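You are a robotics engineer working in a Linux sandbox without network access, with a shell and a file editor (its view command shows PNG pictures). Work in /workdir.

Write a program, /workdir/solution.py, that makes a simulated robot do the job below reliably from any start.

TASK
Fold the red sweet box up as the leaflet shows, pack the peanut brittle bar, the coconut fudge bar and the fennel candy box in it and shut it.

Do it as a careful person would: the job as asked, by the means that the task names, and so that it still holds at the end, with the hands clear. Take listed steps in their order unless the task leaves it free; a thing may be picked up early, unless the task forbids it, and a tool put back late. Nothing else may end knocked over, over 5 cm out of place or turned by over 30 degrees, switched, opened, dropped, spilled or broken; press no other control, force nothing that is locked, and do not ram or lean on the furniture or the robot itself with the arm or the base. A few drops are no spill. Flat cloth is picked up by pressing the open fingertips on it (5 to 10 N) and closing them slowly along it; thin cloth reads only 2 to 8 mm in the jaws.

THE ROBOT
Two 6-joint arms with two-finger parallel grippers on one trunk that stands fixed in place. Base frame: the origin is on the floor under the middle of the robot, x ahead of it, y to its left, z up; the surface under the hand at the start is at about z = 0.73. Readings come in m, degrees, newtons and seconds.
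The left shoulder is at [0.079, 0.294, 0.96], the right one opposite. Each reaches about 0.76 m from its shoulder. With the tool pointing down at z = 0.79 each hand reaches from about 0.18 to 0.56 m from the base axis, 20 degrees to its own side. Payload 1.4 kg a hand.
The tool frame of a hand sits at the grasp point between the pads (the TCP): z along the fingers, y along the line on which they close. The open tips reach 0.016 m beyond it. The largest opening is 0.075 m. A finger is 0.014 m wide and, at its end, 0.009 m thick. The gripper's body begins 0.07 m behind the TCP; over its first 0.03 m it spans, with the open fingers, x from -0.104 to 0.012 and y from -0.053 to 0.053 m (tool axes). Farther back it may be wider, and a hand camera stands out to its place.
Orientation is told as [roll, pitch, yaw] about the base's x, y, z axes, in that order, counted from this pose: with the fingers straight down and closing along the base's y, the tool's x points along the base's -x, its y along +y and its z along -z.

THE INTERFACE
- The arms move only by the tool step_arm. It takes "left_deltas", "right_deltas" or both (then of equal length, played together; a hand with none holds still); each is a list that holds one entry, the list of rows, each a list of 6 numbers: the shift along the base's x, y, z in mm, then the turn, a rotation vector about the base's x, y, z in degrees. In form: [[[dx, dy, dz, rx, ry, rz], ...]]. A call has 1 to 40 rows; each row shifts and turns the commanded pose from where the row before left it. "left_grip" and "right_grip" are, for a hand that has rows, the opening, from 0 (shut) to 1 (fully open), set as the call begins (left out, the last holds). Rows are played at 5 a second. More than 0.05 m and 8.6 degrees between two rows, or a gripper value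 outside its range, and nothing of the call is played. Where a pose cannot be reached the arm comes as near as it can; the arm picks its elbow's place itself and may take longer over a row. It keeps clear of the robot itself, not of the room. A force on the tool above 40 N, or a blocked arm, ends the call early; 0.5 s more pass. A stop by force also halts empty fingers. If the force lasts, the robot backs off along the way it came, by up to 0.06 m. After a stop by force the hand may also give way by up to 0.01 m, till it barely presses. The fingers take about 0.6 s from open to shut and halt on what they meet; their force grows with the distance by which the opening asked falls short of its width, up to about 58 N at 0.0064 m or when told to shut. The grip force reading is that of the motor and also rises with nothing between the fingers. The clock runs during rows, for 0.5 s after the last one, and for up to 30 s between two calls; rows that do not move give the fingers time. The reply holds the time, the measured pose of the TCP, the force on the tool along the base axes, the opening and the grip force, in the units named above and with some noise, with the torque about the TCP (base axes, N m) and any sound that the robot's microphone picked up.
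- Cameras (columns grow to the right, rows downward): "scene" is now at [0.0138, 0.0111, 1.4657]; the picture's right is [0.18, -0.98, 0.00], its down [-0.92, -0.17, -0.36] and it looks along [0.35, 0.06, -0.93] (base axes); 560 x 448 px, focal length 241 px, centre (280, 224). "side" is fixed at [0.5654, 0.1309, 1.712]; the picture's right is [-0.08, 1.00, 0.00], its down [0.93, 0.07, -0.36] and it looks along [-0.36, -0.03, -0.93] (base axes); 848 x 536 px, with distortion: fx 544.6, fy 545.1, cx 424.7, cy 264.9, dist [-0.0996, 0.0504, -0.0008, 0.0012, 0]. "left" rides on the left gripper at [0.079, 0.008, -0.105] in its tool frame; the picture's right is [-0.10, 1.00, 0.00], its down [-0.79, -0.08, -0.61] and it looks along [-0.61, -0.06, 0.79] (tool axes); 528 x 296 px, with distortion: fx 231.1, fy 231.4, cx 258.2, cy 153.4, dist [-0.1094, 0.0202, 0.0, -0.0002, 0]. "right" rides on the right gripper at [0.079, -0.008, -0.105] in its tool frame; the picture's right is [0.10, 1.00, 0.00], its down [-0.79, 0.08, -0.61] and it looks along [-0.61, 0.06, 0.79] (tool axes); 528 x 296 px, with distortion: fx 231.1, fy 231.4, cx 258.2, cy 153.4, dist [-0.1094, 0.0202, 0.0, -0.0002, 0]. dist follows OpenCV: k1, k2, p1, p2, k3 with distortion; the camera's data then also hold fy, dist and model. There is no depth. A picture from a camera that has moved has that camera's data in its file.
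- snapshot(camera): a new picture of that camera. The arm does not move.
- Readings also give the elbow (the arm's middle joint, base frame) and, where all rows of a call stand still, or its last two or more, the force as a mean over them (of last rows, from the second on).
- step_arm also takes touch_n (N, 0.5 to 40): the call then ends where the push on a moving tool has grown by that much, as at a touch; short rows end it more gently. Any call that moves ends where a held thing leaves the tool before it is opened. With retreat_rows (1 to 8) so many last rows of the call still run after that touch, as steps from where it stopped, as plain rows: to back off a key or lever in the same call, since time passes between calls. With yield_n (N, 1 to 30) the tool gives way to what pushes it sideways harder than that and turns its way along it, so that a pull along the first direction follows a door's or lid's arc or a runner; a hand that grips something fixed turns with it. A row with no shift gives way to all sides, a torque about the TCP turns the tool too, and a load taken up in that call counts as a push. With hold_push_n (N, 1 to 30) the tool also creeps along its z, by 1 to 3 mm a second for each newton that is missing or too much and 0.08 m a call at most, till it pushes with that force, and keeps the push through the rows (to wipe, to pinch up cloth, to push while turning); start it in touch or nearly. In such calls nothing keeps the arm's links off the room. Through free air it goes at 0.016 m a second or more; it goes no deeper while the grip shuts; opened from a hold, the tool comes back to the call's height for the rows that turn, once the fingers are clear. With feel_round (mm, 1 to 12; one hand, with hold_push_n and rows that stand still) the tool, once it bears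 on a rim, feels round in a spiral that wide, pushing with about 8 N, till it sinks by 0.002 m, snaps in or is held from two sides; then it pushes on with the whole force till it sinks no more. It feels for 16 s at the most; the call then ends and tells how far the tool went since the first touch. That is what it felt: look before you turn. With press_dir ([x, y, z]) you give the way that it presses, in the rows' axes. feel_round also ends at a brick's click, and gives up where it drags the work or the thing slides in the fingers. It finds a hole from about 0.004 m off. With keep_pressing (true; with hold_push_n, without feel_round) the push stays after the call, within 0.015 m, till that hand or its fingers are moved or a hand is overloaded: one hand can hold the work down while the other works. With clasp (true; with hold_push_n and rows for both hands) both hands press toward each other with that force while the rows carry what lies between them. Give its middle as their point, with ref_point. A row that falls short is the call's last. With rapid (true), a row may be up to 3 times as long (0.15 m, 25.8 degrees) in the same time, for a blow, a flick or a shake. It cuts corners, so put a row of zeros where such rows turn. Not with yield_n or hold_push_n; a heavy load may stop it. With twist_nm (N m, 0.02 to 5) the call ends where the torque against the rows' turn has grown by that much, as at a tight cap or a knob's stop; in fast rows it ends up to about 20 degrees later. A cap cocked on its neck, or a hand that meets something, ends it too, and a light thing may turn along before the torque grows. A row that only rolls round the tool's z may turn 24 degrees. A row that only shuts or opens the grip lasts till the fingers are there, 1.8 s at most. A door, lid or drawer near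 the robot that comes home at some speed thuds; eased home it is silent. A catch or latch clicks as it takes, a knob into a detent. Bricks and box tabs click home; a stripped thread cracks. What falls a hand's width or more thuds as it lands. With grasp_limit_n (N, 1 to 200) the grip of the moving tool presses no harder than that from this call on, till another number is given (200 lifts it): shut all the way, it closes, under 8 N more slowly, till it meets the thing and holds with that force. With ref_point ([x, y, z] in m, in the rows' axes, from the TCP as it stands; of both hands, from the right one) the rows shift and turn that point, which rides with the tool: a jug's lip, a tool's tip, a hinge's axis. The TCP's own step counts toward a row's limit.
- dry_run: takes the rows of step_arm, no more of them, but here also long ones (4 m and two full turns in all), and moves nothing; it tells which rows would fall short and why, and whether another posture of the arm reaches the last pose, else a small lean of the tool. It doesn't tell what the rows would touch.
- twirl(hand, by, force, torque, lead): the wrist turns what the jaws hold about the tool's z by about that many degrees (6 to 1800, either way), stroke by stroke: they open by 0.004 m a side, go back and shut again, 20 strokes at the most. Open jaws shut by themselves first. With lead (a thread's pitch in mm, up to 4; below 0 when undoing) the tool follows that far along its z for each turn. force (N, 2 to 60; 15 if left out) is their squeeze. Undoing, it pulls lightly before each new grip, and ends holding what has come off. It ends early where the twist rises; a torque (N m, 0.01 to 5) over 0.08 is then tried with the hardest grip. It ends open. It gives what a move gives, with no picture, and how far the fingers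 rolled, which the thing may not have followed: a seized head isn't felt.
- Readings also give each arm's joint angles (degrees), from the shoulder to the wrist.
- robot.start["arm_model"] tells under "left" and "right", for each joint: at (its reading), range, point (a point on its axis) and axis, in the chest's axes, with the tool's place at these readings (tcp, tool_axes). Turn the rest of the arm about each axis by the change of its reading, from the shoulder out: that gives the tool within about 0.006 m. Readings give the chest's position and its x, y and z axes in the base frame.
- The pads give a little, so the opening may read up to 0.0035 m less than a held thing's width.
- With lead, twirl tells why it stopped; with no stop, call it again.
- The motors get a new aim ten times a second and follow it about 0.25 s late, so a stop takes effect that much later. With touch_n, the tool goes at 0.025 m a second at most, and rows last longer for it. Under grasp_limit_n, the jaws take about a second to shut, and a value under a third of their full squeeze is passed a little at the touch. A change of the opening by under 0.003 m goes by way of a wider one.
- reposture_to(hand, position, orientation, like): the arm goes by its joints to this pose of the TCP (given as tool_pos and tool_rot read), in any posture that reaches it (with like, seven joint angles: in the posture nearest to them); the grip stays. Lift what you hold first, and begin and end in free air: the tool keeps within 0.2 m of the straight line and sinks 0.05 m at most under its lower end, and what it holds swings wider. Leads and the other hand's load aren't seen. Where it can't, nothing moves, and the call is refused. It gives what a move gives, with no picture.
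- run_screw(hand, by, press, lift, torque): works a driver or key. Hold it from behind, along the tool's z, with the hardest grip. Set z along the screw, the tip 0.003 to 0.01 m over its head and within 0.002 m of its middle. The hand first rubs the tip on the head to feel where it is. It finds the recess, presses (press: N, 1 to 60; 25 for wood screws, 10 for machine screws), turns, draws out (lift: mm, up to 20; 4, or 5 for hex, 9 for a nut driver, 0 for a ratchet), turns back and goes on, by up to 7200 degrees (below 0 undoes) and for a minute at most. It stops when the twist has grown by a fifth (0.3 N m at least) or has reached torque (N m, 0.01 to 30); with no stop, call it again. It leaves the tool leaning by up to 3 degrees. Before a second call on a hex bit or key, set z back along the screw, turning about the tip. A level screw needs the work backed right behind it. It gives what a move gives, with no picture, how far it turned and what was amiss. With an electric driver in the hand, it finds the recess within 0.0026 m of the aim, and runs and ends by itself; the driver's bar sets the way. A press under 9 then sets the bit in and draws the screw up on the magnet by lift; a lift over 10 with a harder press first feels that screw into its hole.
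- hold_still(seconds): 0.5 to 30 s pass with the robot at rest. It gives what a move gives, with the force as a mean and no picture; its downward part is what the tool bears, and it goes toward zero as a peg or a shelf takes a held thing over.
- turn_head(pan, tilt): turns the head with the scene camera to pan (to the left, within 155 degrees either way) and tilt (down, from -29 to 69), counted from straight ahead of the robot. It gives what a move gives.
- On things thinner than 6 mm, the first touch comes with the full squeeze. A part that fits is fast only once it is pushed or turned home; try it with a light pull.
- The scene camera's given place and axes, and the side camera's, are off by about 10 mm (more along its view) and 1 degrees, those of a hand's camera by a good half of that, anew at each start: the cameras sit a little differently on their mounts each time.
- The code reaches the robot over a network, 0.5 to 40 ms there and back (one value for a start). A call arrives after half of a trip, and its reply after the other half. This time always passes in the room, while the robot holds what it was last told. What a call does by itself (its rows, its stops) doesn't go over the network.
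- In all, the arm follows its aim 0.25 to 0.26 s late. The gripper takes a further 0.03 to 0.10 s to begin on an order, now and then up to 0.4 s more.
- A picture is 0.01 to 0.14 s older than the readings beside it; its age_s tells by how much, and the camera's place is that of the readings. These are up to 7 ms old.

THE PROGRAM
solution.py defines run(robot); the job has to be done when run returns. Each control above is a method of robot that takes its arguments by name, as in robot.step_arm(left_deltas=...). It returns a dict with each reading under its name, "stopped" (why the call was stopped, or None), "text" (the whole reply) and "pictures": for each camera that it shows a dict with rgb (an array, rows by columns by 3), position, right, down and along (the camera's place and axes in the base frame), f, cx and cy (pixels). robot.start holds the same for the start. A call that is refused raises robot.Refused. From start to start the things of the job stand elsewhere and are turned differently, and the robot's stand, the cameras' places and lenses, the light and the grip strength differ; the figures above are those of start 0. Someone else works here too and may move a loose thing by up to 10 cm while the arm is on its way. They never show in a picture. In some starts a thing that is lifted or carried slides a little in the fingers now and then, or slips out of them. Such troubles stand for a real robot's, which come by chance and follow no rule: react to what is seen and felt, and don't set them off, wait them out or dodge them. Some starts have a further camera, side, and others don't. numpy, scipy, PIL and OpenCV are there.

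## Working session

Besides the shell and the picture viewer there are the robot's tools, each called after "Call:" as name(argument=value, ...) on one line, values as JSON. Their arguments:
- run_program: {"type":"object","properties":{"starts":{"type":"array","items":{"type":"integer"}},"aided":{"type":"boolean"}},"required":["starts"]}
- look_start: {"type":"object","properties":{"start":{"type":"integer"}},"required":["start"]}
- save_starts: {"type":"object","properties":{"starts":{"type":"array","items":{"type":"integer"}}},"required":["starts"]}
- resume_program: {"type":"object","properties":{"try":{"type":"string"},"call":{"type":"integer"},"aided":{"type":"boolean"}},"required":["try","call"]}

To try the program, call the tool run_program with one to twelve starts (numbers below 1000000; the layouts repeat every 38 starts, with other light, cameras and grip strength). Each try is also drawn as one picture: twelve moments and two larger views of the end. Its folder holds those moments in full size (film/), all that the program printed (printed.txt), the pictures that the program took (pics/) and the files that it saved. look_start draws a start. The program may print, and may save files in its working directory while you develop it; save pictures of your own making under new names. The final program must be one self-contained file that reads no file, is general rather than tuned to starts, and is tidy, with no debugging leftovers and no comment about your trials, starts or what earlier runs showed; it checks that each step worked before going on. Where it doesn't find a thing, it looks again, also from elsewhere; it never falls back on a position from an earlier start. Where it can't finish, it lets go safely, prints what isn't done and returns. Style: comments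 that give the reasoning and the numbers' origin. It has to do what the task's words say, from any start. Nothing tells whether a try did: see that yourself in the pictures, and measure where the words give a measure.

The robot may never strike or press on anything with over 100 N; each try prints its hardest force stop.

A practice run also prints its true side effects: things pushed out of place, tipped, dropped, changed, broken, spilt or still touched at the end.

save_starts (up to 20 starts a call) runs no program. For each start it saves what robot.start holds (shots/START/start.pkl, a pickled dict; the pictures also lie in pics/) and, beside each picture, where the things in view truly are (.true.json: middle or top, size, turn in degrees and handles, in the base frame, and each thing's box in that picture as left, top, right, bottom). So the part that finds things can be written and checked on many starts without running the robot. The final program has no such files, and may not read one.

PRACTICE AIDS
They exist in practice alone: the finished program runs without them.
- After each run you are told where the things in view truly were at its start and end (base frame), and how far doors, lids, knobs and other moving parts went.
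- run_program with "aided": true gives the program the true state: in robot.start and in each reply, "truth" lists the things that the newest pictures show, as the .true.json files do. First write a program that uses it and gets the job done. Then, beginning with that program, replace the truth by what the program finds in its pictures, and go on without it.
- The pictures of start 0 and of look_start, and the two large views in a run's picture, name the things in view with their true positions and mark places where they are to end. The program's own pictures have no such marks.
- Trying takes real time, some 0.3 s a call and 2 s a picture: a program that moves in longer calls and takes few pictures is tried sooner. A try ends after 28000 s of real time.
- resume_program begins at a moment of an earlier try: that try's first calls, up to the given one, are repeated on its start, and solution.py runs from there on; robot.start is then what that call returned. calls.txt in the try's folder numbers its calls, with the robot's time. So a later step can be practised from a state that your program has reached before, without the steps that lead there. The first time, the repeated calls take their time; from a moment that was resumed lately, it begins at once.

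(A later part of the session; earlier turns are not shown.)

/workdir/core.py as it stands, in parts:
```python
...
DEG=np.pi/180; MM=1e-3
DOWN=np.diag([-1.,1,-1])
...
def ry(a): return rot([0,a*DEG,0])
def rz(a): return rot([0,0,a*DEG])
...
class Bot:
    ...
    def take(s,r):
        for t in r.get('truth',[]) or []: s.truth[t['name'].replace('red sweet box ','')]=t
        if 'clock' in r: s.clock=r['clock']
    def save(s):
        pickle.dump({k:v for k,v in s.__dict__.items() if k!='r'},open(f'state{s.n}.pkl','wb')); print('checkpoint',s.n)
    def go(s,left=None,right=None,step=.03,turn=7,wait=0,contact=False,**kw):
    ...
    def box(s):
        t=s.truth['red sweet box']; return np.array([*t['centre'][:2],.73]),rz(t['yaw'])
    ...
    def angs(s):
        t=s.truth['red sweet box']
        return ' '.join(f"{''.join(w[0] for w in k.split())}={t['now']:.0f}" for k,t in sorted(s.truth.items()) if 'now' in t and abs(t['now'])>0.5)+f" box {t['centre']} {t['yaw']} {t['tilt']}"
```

Call:
run_program(starts=[3], aided=true)

```text
start 3: the program ran to its end; ended at 100 s after 37 calls; force stops 0; side effects: sweet box front is still touched; picture: runs/018_start3/film.png
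truly, at the start (base frame, m): red sweet box middle [0.414, -0.085, 0.731], turned -94.0 degrees; peanut brittle bar middle [0.222, 0.152, 0.738], turned 72.0 degrees; red sweet box inside top [0.418, -0.085, 0.733], turned -94.0 degrees; coconut fudge bar middle [0.377, 0.342, 0.738], turned -89.0 degrees; fennel candy box middle [0.375, 0.215, 0.739], turned -135.0 degrees; red sweet box front wall middle [0.323, -0.079, 0.731], turned to 0.0 degrees (shut 90.0, open 0.0); red sweet box right front ear middle [0.316, -0.195, 0.731], turned to -0.0 degrees (shut 90.0, open 0.0); red sweet box left front ear middle [0.332, 0.037, 0.731], turned to -0.0 degrees (shut 90.0, open 0.0); red sweet box right outer wall middle [0.405, -0.211, 0.731], turned to -0.0 degrees (shut 90.0, open 0.0); red sweet box left outer wall middle [0.422, 0.041, 0.731], turned to -0.0 degrees (shut 90.0, open 0.0); red sweet box right wall top middle [0.403, -0.246, 0.731], turned to 0.0 degrees (shut 90.0, open 0.0); red sweet box back wall middle [0.505, -0.091, 0.731], turned to -0.0 degrees (shut 90.0, open 0.0); red sweet box left wall top middle [0.425, 0.077, 0.731], turned to 0.0 degrees (shut 90.0, open 0.0); red sweet box right inner wall middle [0.4, -0.282, 0.731], turned to 0.0 degrees (shut 90.0, open 0.0); red sweet box right back ear middle [0.496, -0.207, 0.731], turned to 0.0 degrees (shut 90.0, open 0.0); red sweet box left back ear middle [0.512, 0.025, 0.731], turned to 0.0 degrees (shut 90.0, open 0.0)
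truly, at the end (base frame, m): red sweet box middle [0.415, -0.091, 0.732], turned -93.0 degrees; peanut brittle bar middle [0.222, 0.152, 0.738], turned 72.0 degrees; red sweet box inside top [0.419, -0.092, 0.733], turned -93.0 degrees; coconut fudge bar middle [0.377, 0.342, 0.738], turned -89.0 degrees; fennel candy box middle [0.375, 0.215, 0.739], turned -135.0 degrees; red sweet box left front ear middle [0.332, 0.03, 0.732], turned to 0.1 degrees (shut 90.0, open 0.0); red sweet box right front ear middle [0.32, -0.173, 0.758], turned to 96.2 degrees (shut 90.0, open 0.0); red sweet box front wall middle [0.324, -0.086, 0.731], turned to 0.0 degrees (shut 90.0, open 0.0); red sweet box left outer wall middle [0.422, 0.034, 0.732], turned to 0.1 degrees (shut 90.0, open 0.0); red sweet box left wall top middle [0.424, 0.07, 0.732], turned to -0.0 degrees (shut 90.0, open 0.0); red sweet box right outer wall middle [0.408, -0.217, 0.732], turned to -0.0 degrees (shut 90.0, open 0.0); red sweet box right wall top middle [0.406, -0.253, 0.732], turned to -0.0 degrees (shut 90.0, open 0.0); red sweet box left inner wall middle [0.426, 0.105, 0.732], turned to -0.0 degrees (shut 90.0, open 0.0); red sweet box right inner wall middle [0.404, -0.288, 0.732], turned to -0.0 degrees (shut 90.0, open 0.0); red sweet box left back ear middle [0.512, 0.02, 0.732], turned to 0.1 degrees (shut 90.0, open 0.0); red sweet box right back ear middle [0.499, -0.212, 0.732], turned to 0.0 degrees (shut 90.0, open 0.0)
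truly, parts that move: red sweet box front wall turns from 90 (shut) to 0 (open) degrees: 0 at the start, 0 to 0 on the way, 0 at the end; red sweet box right front ear turns from 90 (shut) to 0 (open) degrees: -0 at the start, -0 to 172 on the way, 96.2 at the end; red sweet box left front ear turns from 90 (shut) to 0 (open) degrees: -0 at the start, -0 to 0.1 on the way, 0.1 at the end; red sweet box right outer wall turns from 90 (shut) to 0 (open) degrees: -0 at the start, -0 to -0 on the way, -0 at the end; red sweet box left outer wall turns from 90 (shut) to 0 (open) degrees: -0 at the start, -0 to 0.1 on the way, 0.1 at the end; red sweet box right wall top turns from 90 (shut) to 0 (open) degrees: 0 at the start, 0 to 0 on the way, -0 at the end; red sweet box back wall turns from 90 (shut) to 0 (open) degrees: -0 at the start, -0 to -0 on the way, -0 at the end; red sweet box left wall top turns from 90 (shut) to 0 (open) degrees: 0 at the start, 0 to 0 on the way, -0 at the end
.3] [ 0.6 -1.5 -0.1] F [ 2. -0. -1.] w 74.6 rfe=39 box [0.414, -0.089, 0.732] -94.0 0
18 50 r at [124.2 -81.9  27.1] err [5.5 3.2 0.1] [ 0.5 -1.4 -0.1] F [ 3.  1. -4.] w 74.6 rfe=50 box [0.414, -0.089, 0.732] -94.0 0
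19 70 r at [103.1 -82.2  38. ] err [ 3.2  2.9 -0.5] [ 0.5 -1.3 -0. ] F [ 2. -1. -2.] w 74.6 rfe=75 box [0.414, -0.09, 0.732] -94.0 0
20 70 r at [127.  -86.   11.9] err [ 3.8 -0.7 -1.4] [-0.  -0.9  0.2] F [-1.  0.  2.] w 74.6 rfe=42 box [0.414, -0.09, 0.732] -94.0 0
21 90 r at [ 95.2 -86.4  39.4] err [ 5.8  0.  -1.5] [ 0.  -1.7 -0.1] F [ 3. -5.  1.] w 74.6 rfe=85 box [0.415, -0.09, 0.732] -94.0 0
22 90 r at [120.8 -90.4  17.7] err [ 1.3 -1.9 -0.9] [-0.4 -0.5  0.1] F [-0. -0.  2.] w 74.4 rfe=50 box [0.415, -0.09, 0.732] -93.0 0
23 110 r at [ 76.8 -87.9  37.2] err [ 4.5  0.1 -1.9] [-0.3 -1.8 -0.4] F [ 2. -1.  1.] w 74.8 rfe=112 box [0.415, -0.09, 0.732] -93.0 0
24 110 r at [117.6 -90.7  20.2] err [ 1.2 -2.2 -3.4] [-0.4 -0.2  0.2] F [ 1. -3.  2.] w 74.8 rfe=56 box [0.415, -0.09, 0.732] -93.0 0
25 130 r at [ 65.5 -87.6  30.9] err [ 4.3  0.2 -1.9] [-0.4 -1.2 -0.3] F [ 2. -3.  0.] w 74.8 rfe=132 box [0.415, -0.09, 0.732] -93.0 0
26 130 r at [112.5 -88.8  26.6] err [-0.  -0.4 -1.6] [-0.1 -0.  -0. ] F [-2. -0.  1.] w 74.6 rfe=67 box [0.415, -0.09, 0.732] -93.0 0
27 150 r at [ 57.2 -87.   22.5] err [ 4.2  0.4 -1.2] [-0.4 -1.1  0.1] F [ 3. -1.  2.] w 74.6 rfe=150 box [0.415, -0.09, 0.732] -93.0 0
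29 150 r at [106.9 -87.7  32. ] err [-0.2  0.4 -0.1] [0.1 0.1 0.1] F [-1. -3.  2.] w 74.6 rfe=78 box [0.415, -0.091, 0.732] -93.0 0
30 170 r at [ 50.9 -86.3  11.6] err [ 3.5  1.2 -0.8] [-0.3 -1.1 -0.3] F [ 3. -3.  2.] w 74.6 rfe=168 box [0.415, -0.091, 0.732] -93.0 0
31 170 r at [102.6 -87.9  34.9] err [ 0.5  0.3 -0.5] [-0.1 -0.  -0. ] F [-1.  2. -2.] w 74.6 rfe=89 box [0.415, -0.091, 0.732] -93.0 0
32 185 r at [ 49.2 -86.    8.4] err [2.9 1.2 5. ] [-0.3 -0.9  0.1] F [ 2. -2.  7.] w 74.6 rfe=172 box [0.415, -0.091, 0.732] -93.0 0
33 185 r at [ 98.2 -86.7  37.4] err [0.1 1.5 0. ] [-0.2 -0.1  0. ] F [-2.  2. -1.] w 74.6 rfe=96 box [0.415, -0.091, 0.732] -93.0 0
34  r at [ 65.1 -86.2  60.7] err [ 0.4  1.3 -0. ] [-0.2 -0.1  0. ] F [-1.  2. -1.] w 74.6 rfe=96 box [0.415, -0.091, 0.732] -93.0 0
35  r at [ 65.2 -86.2  60.7] err [ 0.5  1.4 -0.1] [-0.2 -0.1 -0.1] F [-1.  2. -0.] w 74.6 rfe=96 box [0.415, -0.091, 0.732] -93.0 0
36  r at [ 65.5 -86.3  60.7] err [ 0.8  1.3 -0.1] [-0.3 -0.1 -0.1] F [-1.  2. -2.] w 74.6 rfe=96 box [0.415, -0.091, 0.732] -93.0 0
checkpoint 37
```

```bash
cd /workdir; cat runs/018*/printed.txt | head -20
```

```text
2  r at [148.7 -87.2   4.4] err [-0.4 -2.  -0.8] [-0.5 -0.2 -0.1] F [2. 0. 3.] w 75.0  box [0.414, -0.085, 0.731] -94.0 0
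3  r at [144.7 -88.    0.7] err [-0.4 -2.5  5.5] [-0.5 -0.2 -0.1] F [ 1. -0.  7.] w 75.0  box [0.414, -0.089, 0.732] -94.0 0
4  r at [145.4 -88.3   0.2] err [ 2.1 -2.2 24.5] [-2.  -1.  -0.3] F [ 4. -4. 22.] w 74.9  box [0.414, -0.089, 0.732] -94.0 0
4  r at [ 65.4 -87.7   2.9] err [ 2.1 -2.2 24.5] [-2.  -1.  -0.3] F [ 4. -4. 22.] w 74.9  box [0.414, -0.089, 0.732] -94.0 0
5  r at [145.1 -88.2   0.1] err [ 2.4 -2.1 24.4] [-2.1 -1.  -0.3] F [ 4. -3. 23.] w 73.7  box [0.414, -0.089, 0.732] -94.0 0
10.0
6 0 r at [144.8 -88.3   2.1] err [ 3.6 -2.1 24.3] [-2.6  0.3 -0.2] F [ 7. -1. 20.] w 73.6 rfe=2 box [0.414, -0.089, 0.732] -94.0 0
7 8 r at [143.3 -87.9  13.6] err [ 3.3 -2.  24.6] [-2.  -0.2 -0.5] F [ 6. -3. 19.] w 72.8 rfe=14 box [0.414, -0.089, 0.732] -94.0 0
8 16 r at [139.2 -87.6  25. ] err [ 3.3 -1.7 25.2] [-1.9 -1.2 -0.6] F [ 3. -1. 17.] w 69.5 rfe=27 box [0.414, -0.089, 0.732] -94.0 0
9 24 r at [133.1 -87.1  34.8] err [ 3.8 -1.7 25.9] [-1.6 -1.9 -0.2] F [ 1. -2. 15.] w 66.6 rfe=39 box [0.414, -0.089, 0.732] -94.0 0
10 30 r at [130.4 -87.   38.5] err [11.2 -2.6 25.3] [-1.9 -4.5  1.5] F [ 2. -1. 13.] w 54.3 rfe=44 box [0.414, -0.089, 0.732] -94.0 0
11  r at [101.6 -88.6  41.3] err [19.1 -3.3 11.3] [-1.8 -5.4  1.4] F [ 5. -1.  1.] w 45.1 rfe=46 box [0.414, -0.089, 0.732] -94.0 0
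12  r at [ 97.  -86.5  42.8] err [14.5 -1.2 12.9] [-1.  -4.2  1.1] F [2. 2. 2.] w 74.5 rfe=21 box [0.414, -0.089, 0.732] -94.0 0
13  r at [122.8 -87.1  26.2] err [ 0.1 -1.9 -1.2] [-0.3 -0.1  0.3] F [ 0. -2.  3.] w 74.3 rfe=21 box [0.414, -0.089, 0.732] -94.0 0
14  r at [122.8 -87.1  26.2] err [ 0.1 -1.9 -1.2] [-0.3 -0.1  0.3] F [ 0. -2.  3.] w 74.3 rfe=21 box [0.414, -0.089, 0.732] -94.0 0
checkpoint 14
15  r at [140.  -82.3   2.5] err [ 5.4  3.2 -1.4] [ 0.1 -1.4 -0.3] F [ 3. -3.  2.] w 74.7 rfe=20 box [0.414, -0.089, 0.732] -94.0 0
16 20 r at [138.1 -82.    9.4] err [ 4.5  3.2 -0.3] [ 0.5 -1.6 -0.1] F [ 2.  0. -2.] w 74.6 rfe=27 box [0.414, -0.089, 0.732] -94.0 0
17 35 r at [131.9 -81.9  19.1] err [ 4.3  3.2 -0.3] [ 0.6 -1.5 -0.1] F [ 2. -0. -1.] w 74.6 rfe=39 box [0.414, -0.089, 0.732] -94.0 0
18 50 r at [124.2 -81.9  27.1] err [5.5 3.2 0.1] [ 0.5 -1.4 -0.1] F [ 3.  1. -4.] w 74.6 rfe=50 box [0.414, -0.089, 0.732] -94.0 0
```

```bash
cd /workdir
sed -i "s/{t\['now'\]:.0f}/{t['now']:.1f}/" core.py
cat > solution.py <<'E'
import sys; sys.path.insert(0,'/workdir')
from core import *
def run(robot):
    b=Bot(robot,'/workdir/runs/018_start3/state14.pkl')
    pb,Rb=b.box()
    def T(P,R,pt): R=Rb@R; return pb+Rb@np.array(P)*MM-R@np.array(pt)*MM,R
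    D=rz(90)@DOWN   # tool y along box -x, gusset towards +y
    A=(0,-37.5,16); B=(0,37.5+5,16); r=b.arm['right']; Y=-85
    E=ry(12)@D
    def sh(t): print(t,b.clock,b.truth['right front ear']['now'],end=' | ')
    b.go(right=[T((138,Y,3),E,A)]+[T((90+50*np.cos(a*DEG),Y,55*np.sin(a*DEG)-6-.2*a),E,A) for a in (20,35,50)],step=.005,contact=True)
    def arc(a,r=38): return T((91.4+r*np.cos(a*DEG),Y,2+r*np.sin(a*DEG)+max(0,a-90)*.02),E,A)
    last=55
    for a,hold in ((90,0),(90,0),(90,3),(90,10),(90,30),(135,0),(135,0),(135,10),(135,30),(185,0),(185,10),(200,10)):
        b.go(right=[arc(t) for t in np.arange(last,a+1,15)]+[arc(a)],step=.02,contact=True); sh('max')
        if hold: b.take(robot.hold_still(seconds=hold)); b.n+=1; sh('held')
        last=a*.4-10; b.go(right=[arc(t) for t in np.arange(a,last,-20)]+[arc(last)],step=.02,contact=True); sh('rest')
        b.take(robot.hold_still(seconds=5)); b.n+=1; sh('later'); print()
    b.save()
    # back with the other finger
    for x in (100,110,120,135):
        b.go(right=T((x,Y,38),E,(0,37.5,16)),step=.02,contact=True); sh('back')
        b.go(right=T((60,Y,38),E,(0,37.5,16)),step=.02,contact=True); sh('rest'); print()
E
```

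```text
(no output)
```

Call:
resume_program(try="runs/018_start3", call=14, aided=true)

```text
start 3: the program ran to its end; ended at 262 s after 52 calls; force stops 0; side effects: sweet box front is still touched; picture: runs/019_start3/film.png
truly, at the start (base frame, m): red sweet box middle [0.414, -0.085, 0.731], turned -94.0 degrees; peanut brittle bar middle [0.222, 0.152, 0.738], turned 72.0 degrees; red sweet box inside top [0.418, -0.085, 0.733], turned -94.0 degrees; coconut fudge bar middle [0.377, 0.342, 0.738], turned -89.0 degrees; fennel candy box middle [0.375, 0.215, 0.739], turned -135.0 degrees; red sweet box front wall middle [0.323, -0.079, 0.731], turned to 0.0 degrees (shut 90.0, open 0.0); red sweet box right front ear middle [0.316, -0.195, 0.731], turned to -0.0 degrees (shut 90.0, open 0.0); red sweet box left front ear middle [0.332, 0.037, 0.731], turned to -0.0 degrees (shut 90.0, open 0.0); red sweet box right outer wall middle [0.405, -0.211, 0.731], turned to -0.0 degrees (shut 90.0, open 0.0); red sweet box left outer wall middle [0.422, 0.041, 0.731], turned to -0.0 degrees (shut 90.0, open 0.0); red sweet box right wall top middle [0.403, -0.246, 0.731], turned to 0.0 degrees (shut 90.0, open 0.0); red sweet box back wall middle [0.505, -0.091, 0.731], turned to -0.0 degrees (shut 90.0, open 0.0); red sweet box left wall top middle [0.425, 0.077, 0.731], turned to 0.0 degrees (shut 90.0, open 0.0); red sweet box right inner wall middle [0.4, -0.282, 0.731], turned to 0.0 degrees (shut 90.0, open 0.0); red sweet box right back ear middle [0.496, -0.207, 0.731], turned to 0.0 degrees (shut 90.0, open 0.0); red sweet box left back ear middle [0.512, 0.025, 0.731], turned to 0.0 degrees (shut 90.0, open 0.0)
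truly, at the end (base frame, m): red sweet box middle [0.416, -0.093, 0.732], turned -93.0 degrees; peanut brittle bar middle [0.222, 0.152, 0.738], turned 72.0 degrees; red sweet box inside top [0.42, -0.093, 0.733], turned -93.0 degrees; coconut fudge bar middle [0.377, 0.342, 0.738], turned -89.0 degrees; fennel candy box middle [0.375, 0.215, 0.739], turned -135.0 degrees; red sweet box right front ear middle [0.321, -0.185, 0.757], turned to 75.0 degrees (shut 90.0, open 0.0); red sweet box left front ear middle [0.332, 0.028, 0.732], turned to 0.0 degrees (shut 90.0, open 0.0); red sweet box front wall middle [0.325, -0.089, 0.731], turned to 0.0 degrees (shut 90.0, open 0.0); red sweet box left outer wall middle [0.423, 0.033, 0.732], turned to 0.0 degrees (shut 90.0, open 0.0); red sweet box right outer wall middle [0.41, -0.219, 0.732], turned to 0.0 degrees (shut 90.0, open 0.0); red sweet box right wall top middle [0.408, -0.255, 0.732], turned to -0.0 degrees (shut 90.0, open 0.0); red sweet box left wall top middle [0.424, 0.069, 0.732], turned to -0.0 degrees (shut 90.0, open 0.0); red sweet box right inner wall middle [0.407, -0.29, 0.732], turned to -0.0 degrees (shut 90.0, open 0.0); red sweet box left inner wall middle [0.426, 0.104, 0.732], turned to -0.0 degrees (shut 90.0, open 0.0); red sweet box left back ear middle [0.512, 0.019, 0.732], turned to 0.0 degrees (shut 90.0, open 0.0); red sweet box right back ear middle [0.501, -0.214, 0.732], turned to -0.0 degrees (shut 90.0, open 0.0)
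truly, parts that move: red sweet box front wall turns from 90 (shut) to 0 (open) degrees: 0 at the start, 0 to 0 on the way, 0 at the end; red sweet box right front ear turns from 90 (shut) to 0 (open) degrees: -0 at the start, -0 to 172 on the way, 75 at the end; red sweet box left front ear turns from 90 (shut) to 0 (open) degrees: -0 at the start, -0 to -0 on the way, 0 at the end; red sweet box right outer wall turns from 90 (shut) to 0 (open) degrees: -0 at the start, -0 to -0 on the way, 0 at the end; red sweet box left outer wall turns from 90 (shut) to 0 (open) degrees: -0 at the start, -0 to -0 on the way, 0 at the end; red sweet box right wall top turns from 90 (shut) to 0 (open) degrees: 0 at the start, 0 to 0 on the way, -0 at the end; red sweet box back wall turns from 90 (shut) to 0 (open) degrees: -0 at the start, -0 to -0 on the way, -0 at the end; red sweet box left wall top turns from 90 (shut) to 0 (open) degrees: 0 at the start, 0 to 0 on the way, -0 at the end
max 31.6 84.5 | rest 33.2 44.7 | later 38.8 44.6 | 
max 40.5 84.6 | rest 42.1 45.9 | later 47.7 45.8 | 
max 49.5 86.5 | held 53.0 87.7 | rest 54.6 49.1 | later 60.1 49.1 | 
max 61.9 86.9 | held 72.5 87.9 | rest 74.0 50.7 | later 79.6 50.6 | 
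max 81.4 88.1 | held 111.9 90.4 | rest 113.5 52.3 | later 119.0 52.3 | 
max 121.5 132.7 | rest 123.3 67.3 | later 128.8 67.3 | 
max 131.0 133.9 | rest 132.8 71.3 | later 138.4 71.3 | 
max 140.6 133.7 | held 151.1 134.4 | rest 153.0 79.7 | later 158.6 79.7 | 
max 160.8 134.5 | held 191.3 136.1 | rest 193.1 81.0 | later 198.7 81.0 | 
max 201.5 172.0 | rest 203.7 91.4 | later 209.2 91.4 | 
max 211.9 172.0 | held 222.4 172.0 | rest 224.6 103.6 | later 230.2 103.5 | 
max 233.0 172.0 | held 243.5 172.0 | rest 245.7 103.8 | later 251.3 103.8 | 
checkpoint 58
back 252.7 80.9 | rest 253.6 83.7 | 
back 254.8 67.7 | rest 256.0 83.7 | 
back 257.4 55.8 | rest 258.7 83.3 | 
back 260.1 42.5 | rest 261.5 75.0 |
```

```bash
cd /workdir && ls && cat core.py
```

```text
__pycache__
core.py
geo.py
lib0.py
mont.py
pics
runs
shots
solution.py
start0
survey.py
t1.py
t10.py
t11.py
t12.py
t13.py
t14.py
t15.py
t2.py
t3.py
t4.py
t5.py
t6.py
t7.py
t8.py
t9.py
v
vis0.py
import numpy as np, cv2, pickle, time
from scipy.spatial.transform import Rotation as Rot
np.set_printoptions(precision=2,suppress=True,linewidth=190)
DEG=np.pi/180; MM=1e-3
DOWN=np.diag([-1.,1,-1])
def rot(v): return cv2.Rodrigues(np.asarray(v,float))[0]
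def rotvec(R): return Rot.from_matrix(R).as_rotvec()
def rx(a): return rot([a*DEG,0,0])
def ry(a): return rot([0,a*DEG,0])
def rz(a): return rot([0,0,a*DEG])
def cross(a,b): return a[...,[1,2,0]]*b[...,[2,0,1]]-a[...,[2,0,1]]*b[...,[1,2,0]]
def from_rpy(r): return rz(r[2])@ry(r[1])@rx(r[0])@DOWN
FRICTION=np.array([.27,.85,.6,.5,.42,.45])*DEG
SAG=np.array([.03,-.1,.35,-.2,0,.03])*DEG
FLEX=np.array([0,.05,.01,.48,.86,.71])*DEG
GIVE=np.array([.0,.07,.06,.07,.11,.1])
class Arm:
    def __init__(s,side,start):
        m=start['arm_model'][side]; k=[0,1,3,4,5,6]; chest=np.array([0,0,start['chest position'][2]])
        s.side=side; s.at=np.array(m['at'])[k]*DEG; s.range=np.array(m['range'])[k]*DEG
        s.pt=np.array(m['point'])[k]+chest; s.ax=np.array(m['axis'])[k]; s.ax/=np.linalg.norm(s.ax,axis=1)[:,None]
        s.tcp=np.array(m['tcp'])+chest; U,_,V=np.linalg.svd(np.array(m['tool_axes']).T); s.R=U@V
        s.cal=np.zeros(18); s.qc=None; s.read(start); s.qc=s.q.copy(); s.cmd=s.nominal; s.aim=s.pose()
    def fk(s,q):
        R=np.eye(3);t=np.zeros(3);A=np.zeros((6,3));P=np.zeros((6,3))
        for i in range(6):
            A[i]=R@s.ax[i];P[i]=R@s.pt[i]+t; r=rot(s.ax[i]*(q[i]-s.at[i]))
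            t=t+R@(s.pt[i]-r@s.pt[i]);R=R@r
        return R@s.tcp+t,R@s.R,A,P
    def gravity(s,q):
        p,R,A,P=s.fk(q); m=np.array([0,1.4,1.,.5,.4,.6]); c=np.array([P[0],(P[1]+P[2])/2,(P[2]+P[3])/2,(P[3]+P[4])/2,P[5],p-R[:,2]*.1])
        M=np.cumsum(m[::-1])[::-1]; C=np.cumsum((m[:,None]*c)[::-1],0)[::-1]
        return -9.81*cross(A,C-M[:,None]*P)[:,2]
    def true(s,q,lag=0,cal=None):
        c=s.cal if cal is None else cal
        give=GIVE*lag; give[0]=.2*DEG*np.tanh((lag*np.ones(6))[0]/.003)+.06*(lag*np.ones(6))[0]
        p,R,A,P=s.fk(q+c[:6]+FLEX*s.gravity(q)+give); B=rot(c[9:12]); R=B@R
        return P[0]+B@(p-P[0])+c[6:9]+R@c[12:15],R@rot(c[15:18]),A,P
    def solve(s,model,p,R,q,n=25):
        for _ in range(n):
            p1,R1,A,P=model(q); e=np.r_[p-p1,.2*cv2.Rodrigues(R@R1.T)[0].ravel()]
            if np.abs(e).max()<3e-5: break
            J=np.r_[cross(A,p1-P).T,.2*A.T]; d=J.T@np.linalg.solve(J@J.T+1e-5*np.eye(6),e)
            q=np.clip(q+d*min(1,.4/max(1e-9,np.abs(d).max())),s.range[:,0],s.range[:,1])
        return q,np.linalg.norm(e)
    def read(s,r):
        h=s.side; s.nominal=np.array(r[h+'_tool_pos']),from_rpy(r[h+'_tool_rot'])
        q=np.array(r[h+'_joint angles'])[[0,1,3,4,5,6]]*DEG; p,R,A,P=s.fk(q); J=cross(A,p-P).T
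        s.q=q+J.T@np.linalg.solve(J@J.T+.04*np.eye(3),s.nominal[0]-p)
        s.force=np.array(r[h+'_force']); s.width=r[h+'_gripper_width']; s.squeeze=r[h+'_finger_force']
    def pose(s): return s.true(s.q,s.q-s.qc)[:2]
    def plan(s,way,step,turn,contact):
        """way: list of true TCP poses. Returns rows."""
        p,R=s.aim; poses=[]
        for p1,R1 in way:
            w=rotvec(R1@R.T); n=max(1,int(np.ceil(max(np.linalg.norm(p1-p)/step,np.linalg.norm(w)/DEG/turn))))
            poses+=[(p+(p1-p)*t,rot(w*t)@R) for t in np.arange(1,n+1)/n]; p,R=p1,R1
        s.aim=(p,R); rows=[]
        q0=s.qd if contact else s.q
        lead=s.lead if contact else s.qc-s.q+SAG
        for p,R in poses:
            q,e=s.solve(lambda q:s.true(q,-lead),p,R,q0)
            if e>.002: print('   ik',s.side,np.round(e*1000,1),np.round(q/DEG))
            d=q-q0; lead=np.where(d*lead>0,np.sign(d)*np.maximum(np.abs(lead),np.minimum(FRICTION,np.abs(lead+4*d))),np.clip(lead+4*d,-FRICTION,FRICTION)) if len(poses)==1 and not contact else np.clip(lead+4*d,-FRICTION,FRICTION)
            q0=q; s.qc=np.clip(q+lead-SAG,s.range[:,0]+.01,s.range[:,1]-.01); pc,Rc=s.fk(s.qc)[:2]
            row=np.r_[(pc-s.cmd[0])/MM,rotvec(Rc@s.cmd[1].T)/DEG]; n=int(max(np.linalg.norm(row[:3])/49,np.linalg.norm(row[3:])/8.5))+1
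            rows+=[row/n]*n; s.cmd=(pc,Rc)
        s.qd,s.lead=q0,lead
        return rows
class Bot:
    def __init__(s,robot,resume=None):
        s.r=robot
        if resume: s.__dict__.update(pickle.load(open(resume,'rb'))); return
        s.n=0; s.truth={}; s.arm={h:Arm(h,robot.start) for h in ('left','right')}; s.take(robot.start)
    def take(s,r):
        for t in r.get('truth',[]) or []: s.truth[t['name'].replace('red sweet box ','')]=t
        if 'clock' in r: s.clock=r['clock']
    def save(s):
        pickle.dump({k:v for k,v in s.__dict__.items() if k!='r'},open(f'state{s.n}.pkl','wb')); print('checkpoint',s.n)
    def go(s,left=None,right=None,step=.03,turn=7,wait=0,contact=False,**kw):
        rows={h:s.arm[h].plan(w if isinstance(w,list) else [w],step,turn,contact) for h,w in (('left',left),('right',right)) if w is not None}
        n=max(len(v) for v in rows.values())+wait
        for h in rows: rows[h]+=[np.zeros(6)]*(n-len(rows[h]))
        for i in range(0,n,40):
            r=s.r.step_arm(**{h+'_deltas':[np.array(v[i:i+40]).tolist()] for h,v in rows.items()},**kw); s.n+=1; s.take(r)
            for a in s.arm.values(): a.read(r)
            odd={k:v for k,v in r.items() if not any(k.endswith(e) for e in ('stopped','text','clock','_pos','_rot','_force','mean force','_torque','_width','angles','_elbow','z of','chest position','chest axes','tilt','truth','pictures'))}
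            if odd: print('NOTE',s.n,odd)
            if r['stopped']: print('STOPPED',s.n,r['stopped'])
            if r['stopped'] or any('reach' in k for k in odd):
                for h in rows: a=s.arm[h]; a.cmd=a.nominal; a.qc=a.q.copy(); a.qd=a.q.copy(); a.aim=a.pose()
                break
        return r
    def fix(s,*hs,tol=.0012,n=3):
        for _ in range(n):
            w={h:s.arm[h].aim for h in hs if np.linalg.norm(s.arm[h].pose()[0]-s.arm[h].aim[0])>tol}
            if not w: break
            s.go(**w)
    def snap(s,*cams):
        for c in cams:
            r=s.r.snapshot(camera=c); s.n+=1; s.take(r); p=r['pictures'][c]
            pickle.dump(dict(cam=c,n=s.n,pic=p,truth=dict(s.truth),arm=s.arm),open(f'shot{s.n:03d}_{c}.pkl','wb')); cv2.imwrite(f'p{s.n:03d}_{c}.png',p['rgb'][...,::-1])
        return p
    def box(s):
        t=s.truth['red sweet box']; return np.array([*t['centre'][:2],.73]),rz(t['yaw'])
    def show(s,h,tag='',pt=(0,0,0)):
        a=s.arm[h]; p,R=a.pose(); pb,Rb=s.box(); pt=np.array(pt)*MM
        print(s.n,tag,h[0],'at',np.round(Rb.T@(p+R@pt-pb)/MM,1),'err',np.round(Rb.T@(p-a.aim[0])/MM,1),np.round(Rb.T@rotvec(R@a.aim[1].T)/DEG,1),'F',np.round(Rb.T@a.force),'w',round(a.width*1000,1),s.angs())
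    def angs(s):
        t=s.truth['red sweet box']
        return ' '.join(f"{''.join(w[0] for w in k.split())}={t['now']:.1f}" for k,t in sorted(s.truth.items()) if 'now' in t and abs(t['now'])>0.5)+f" box {t['centre']} {t['yaw']} {t['tilt']}"
```

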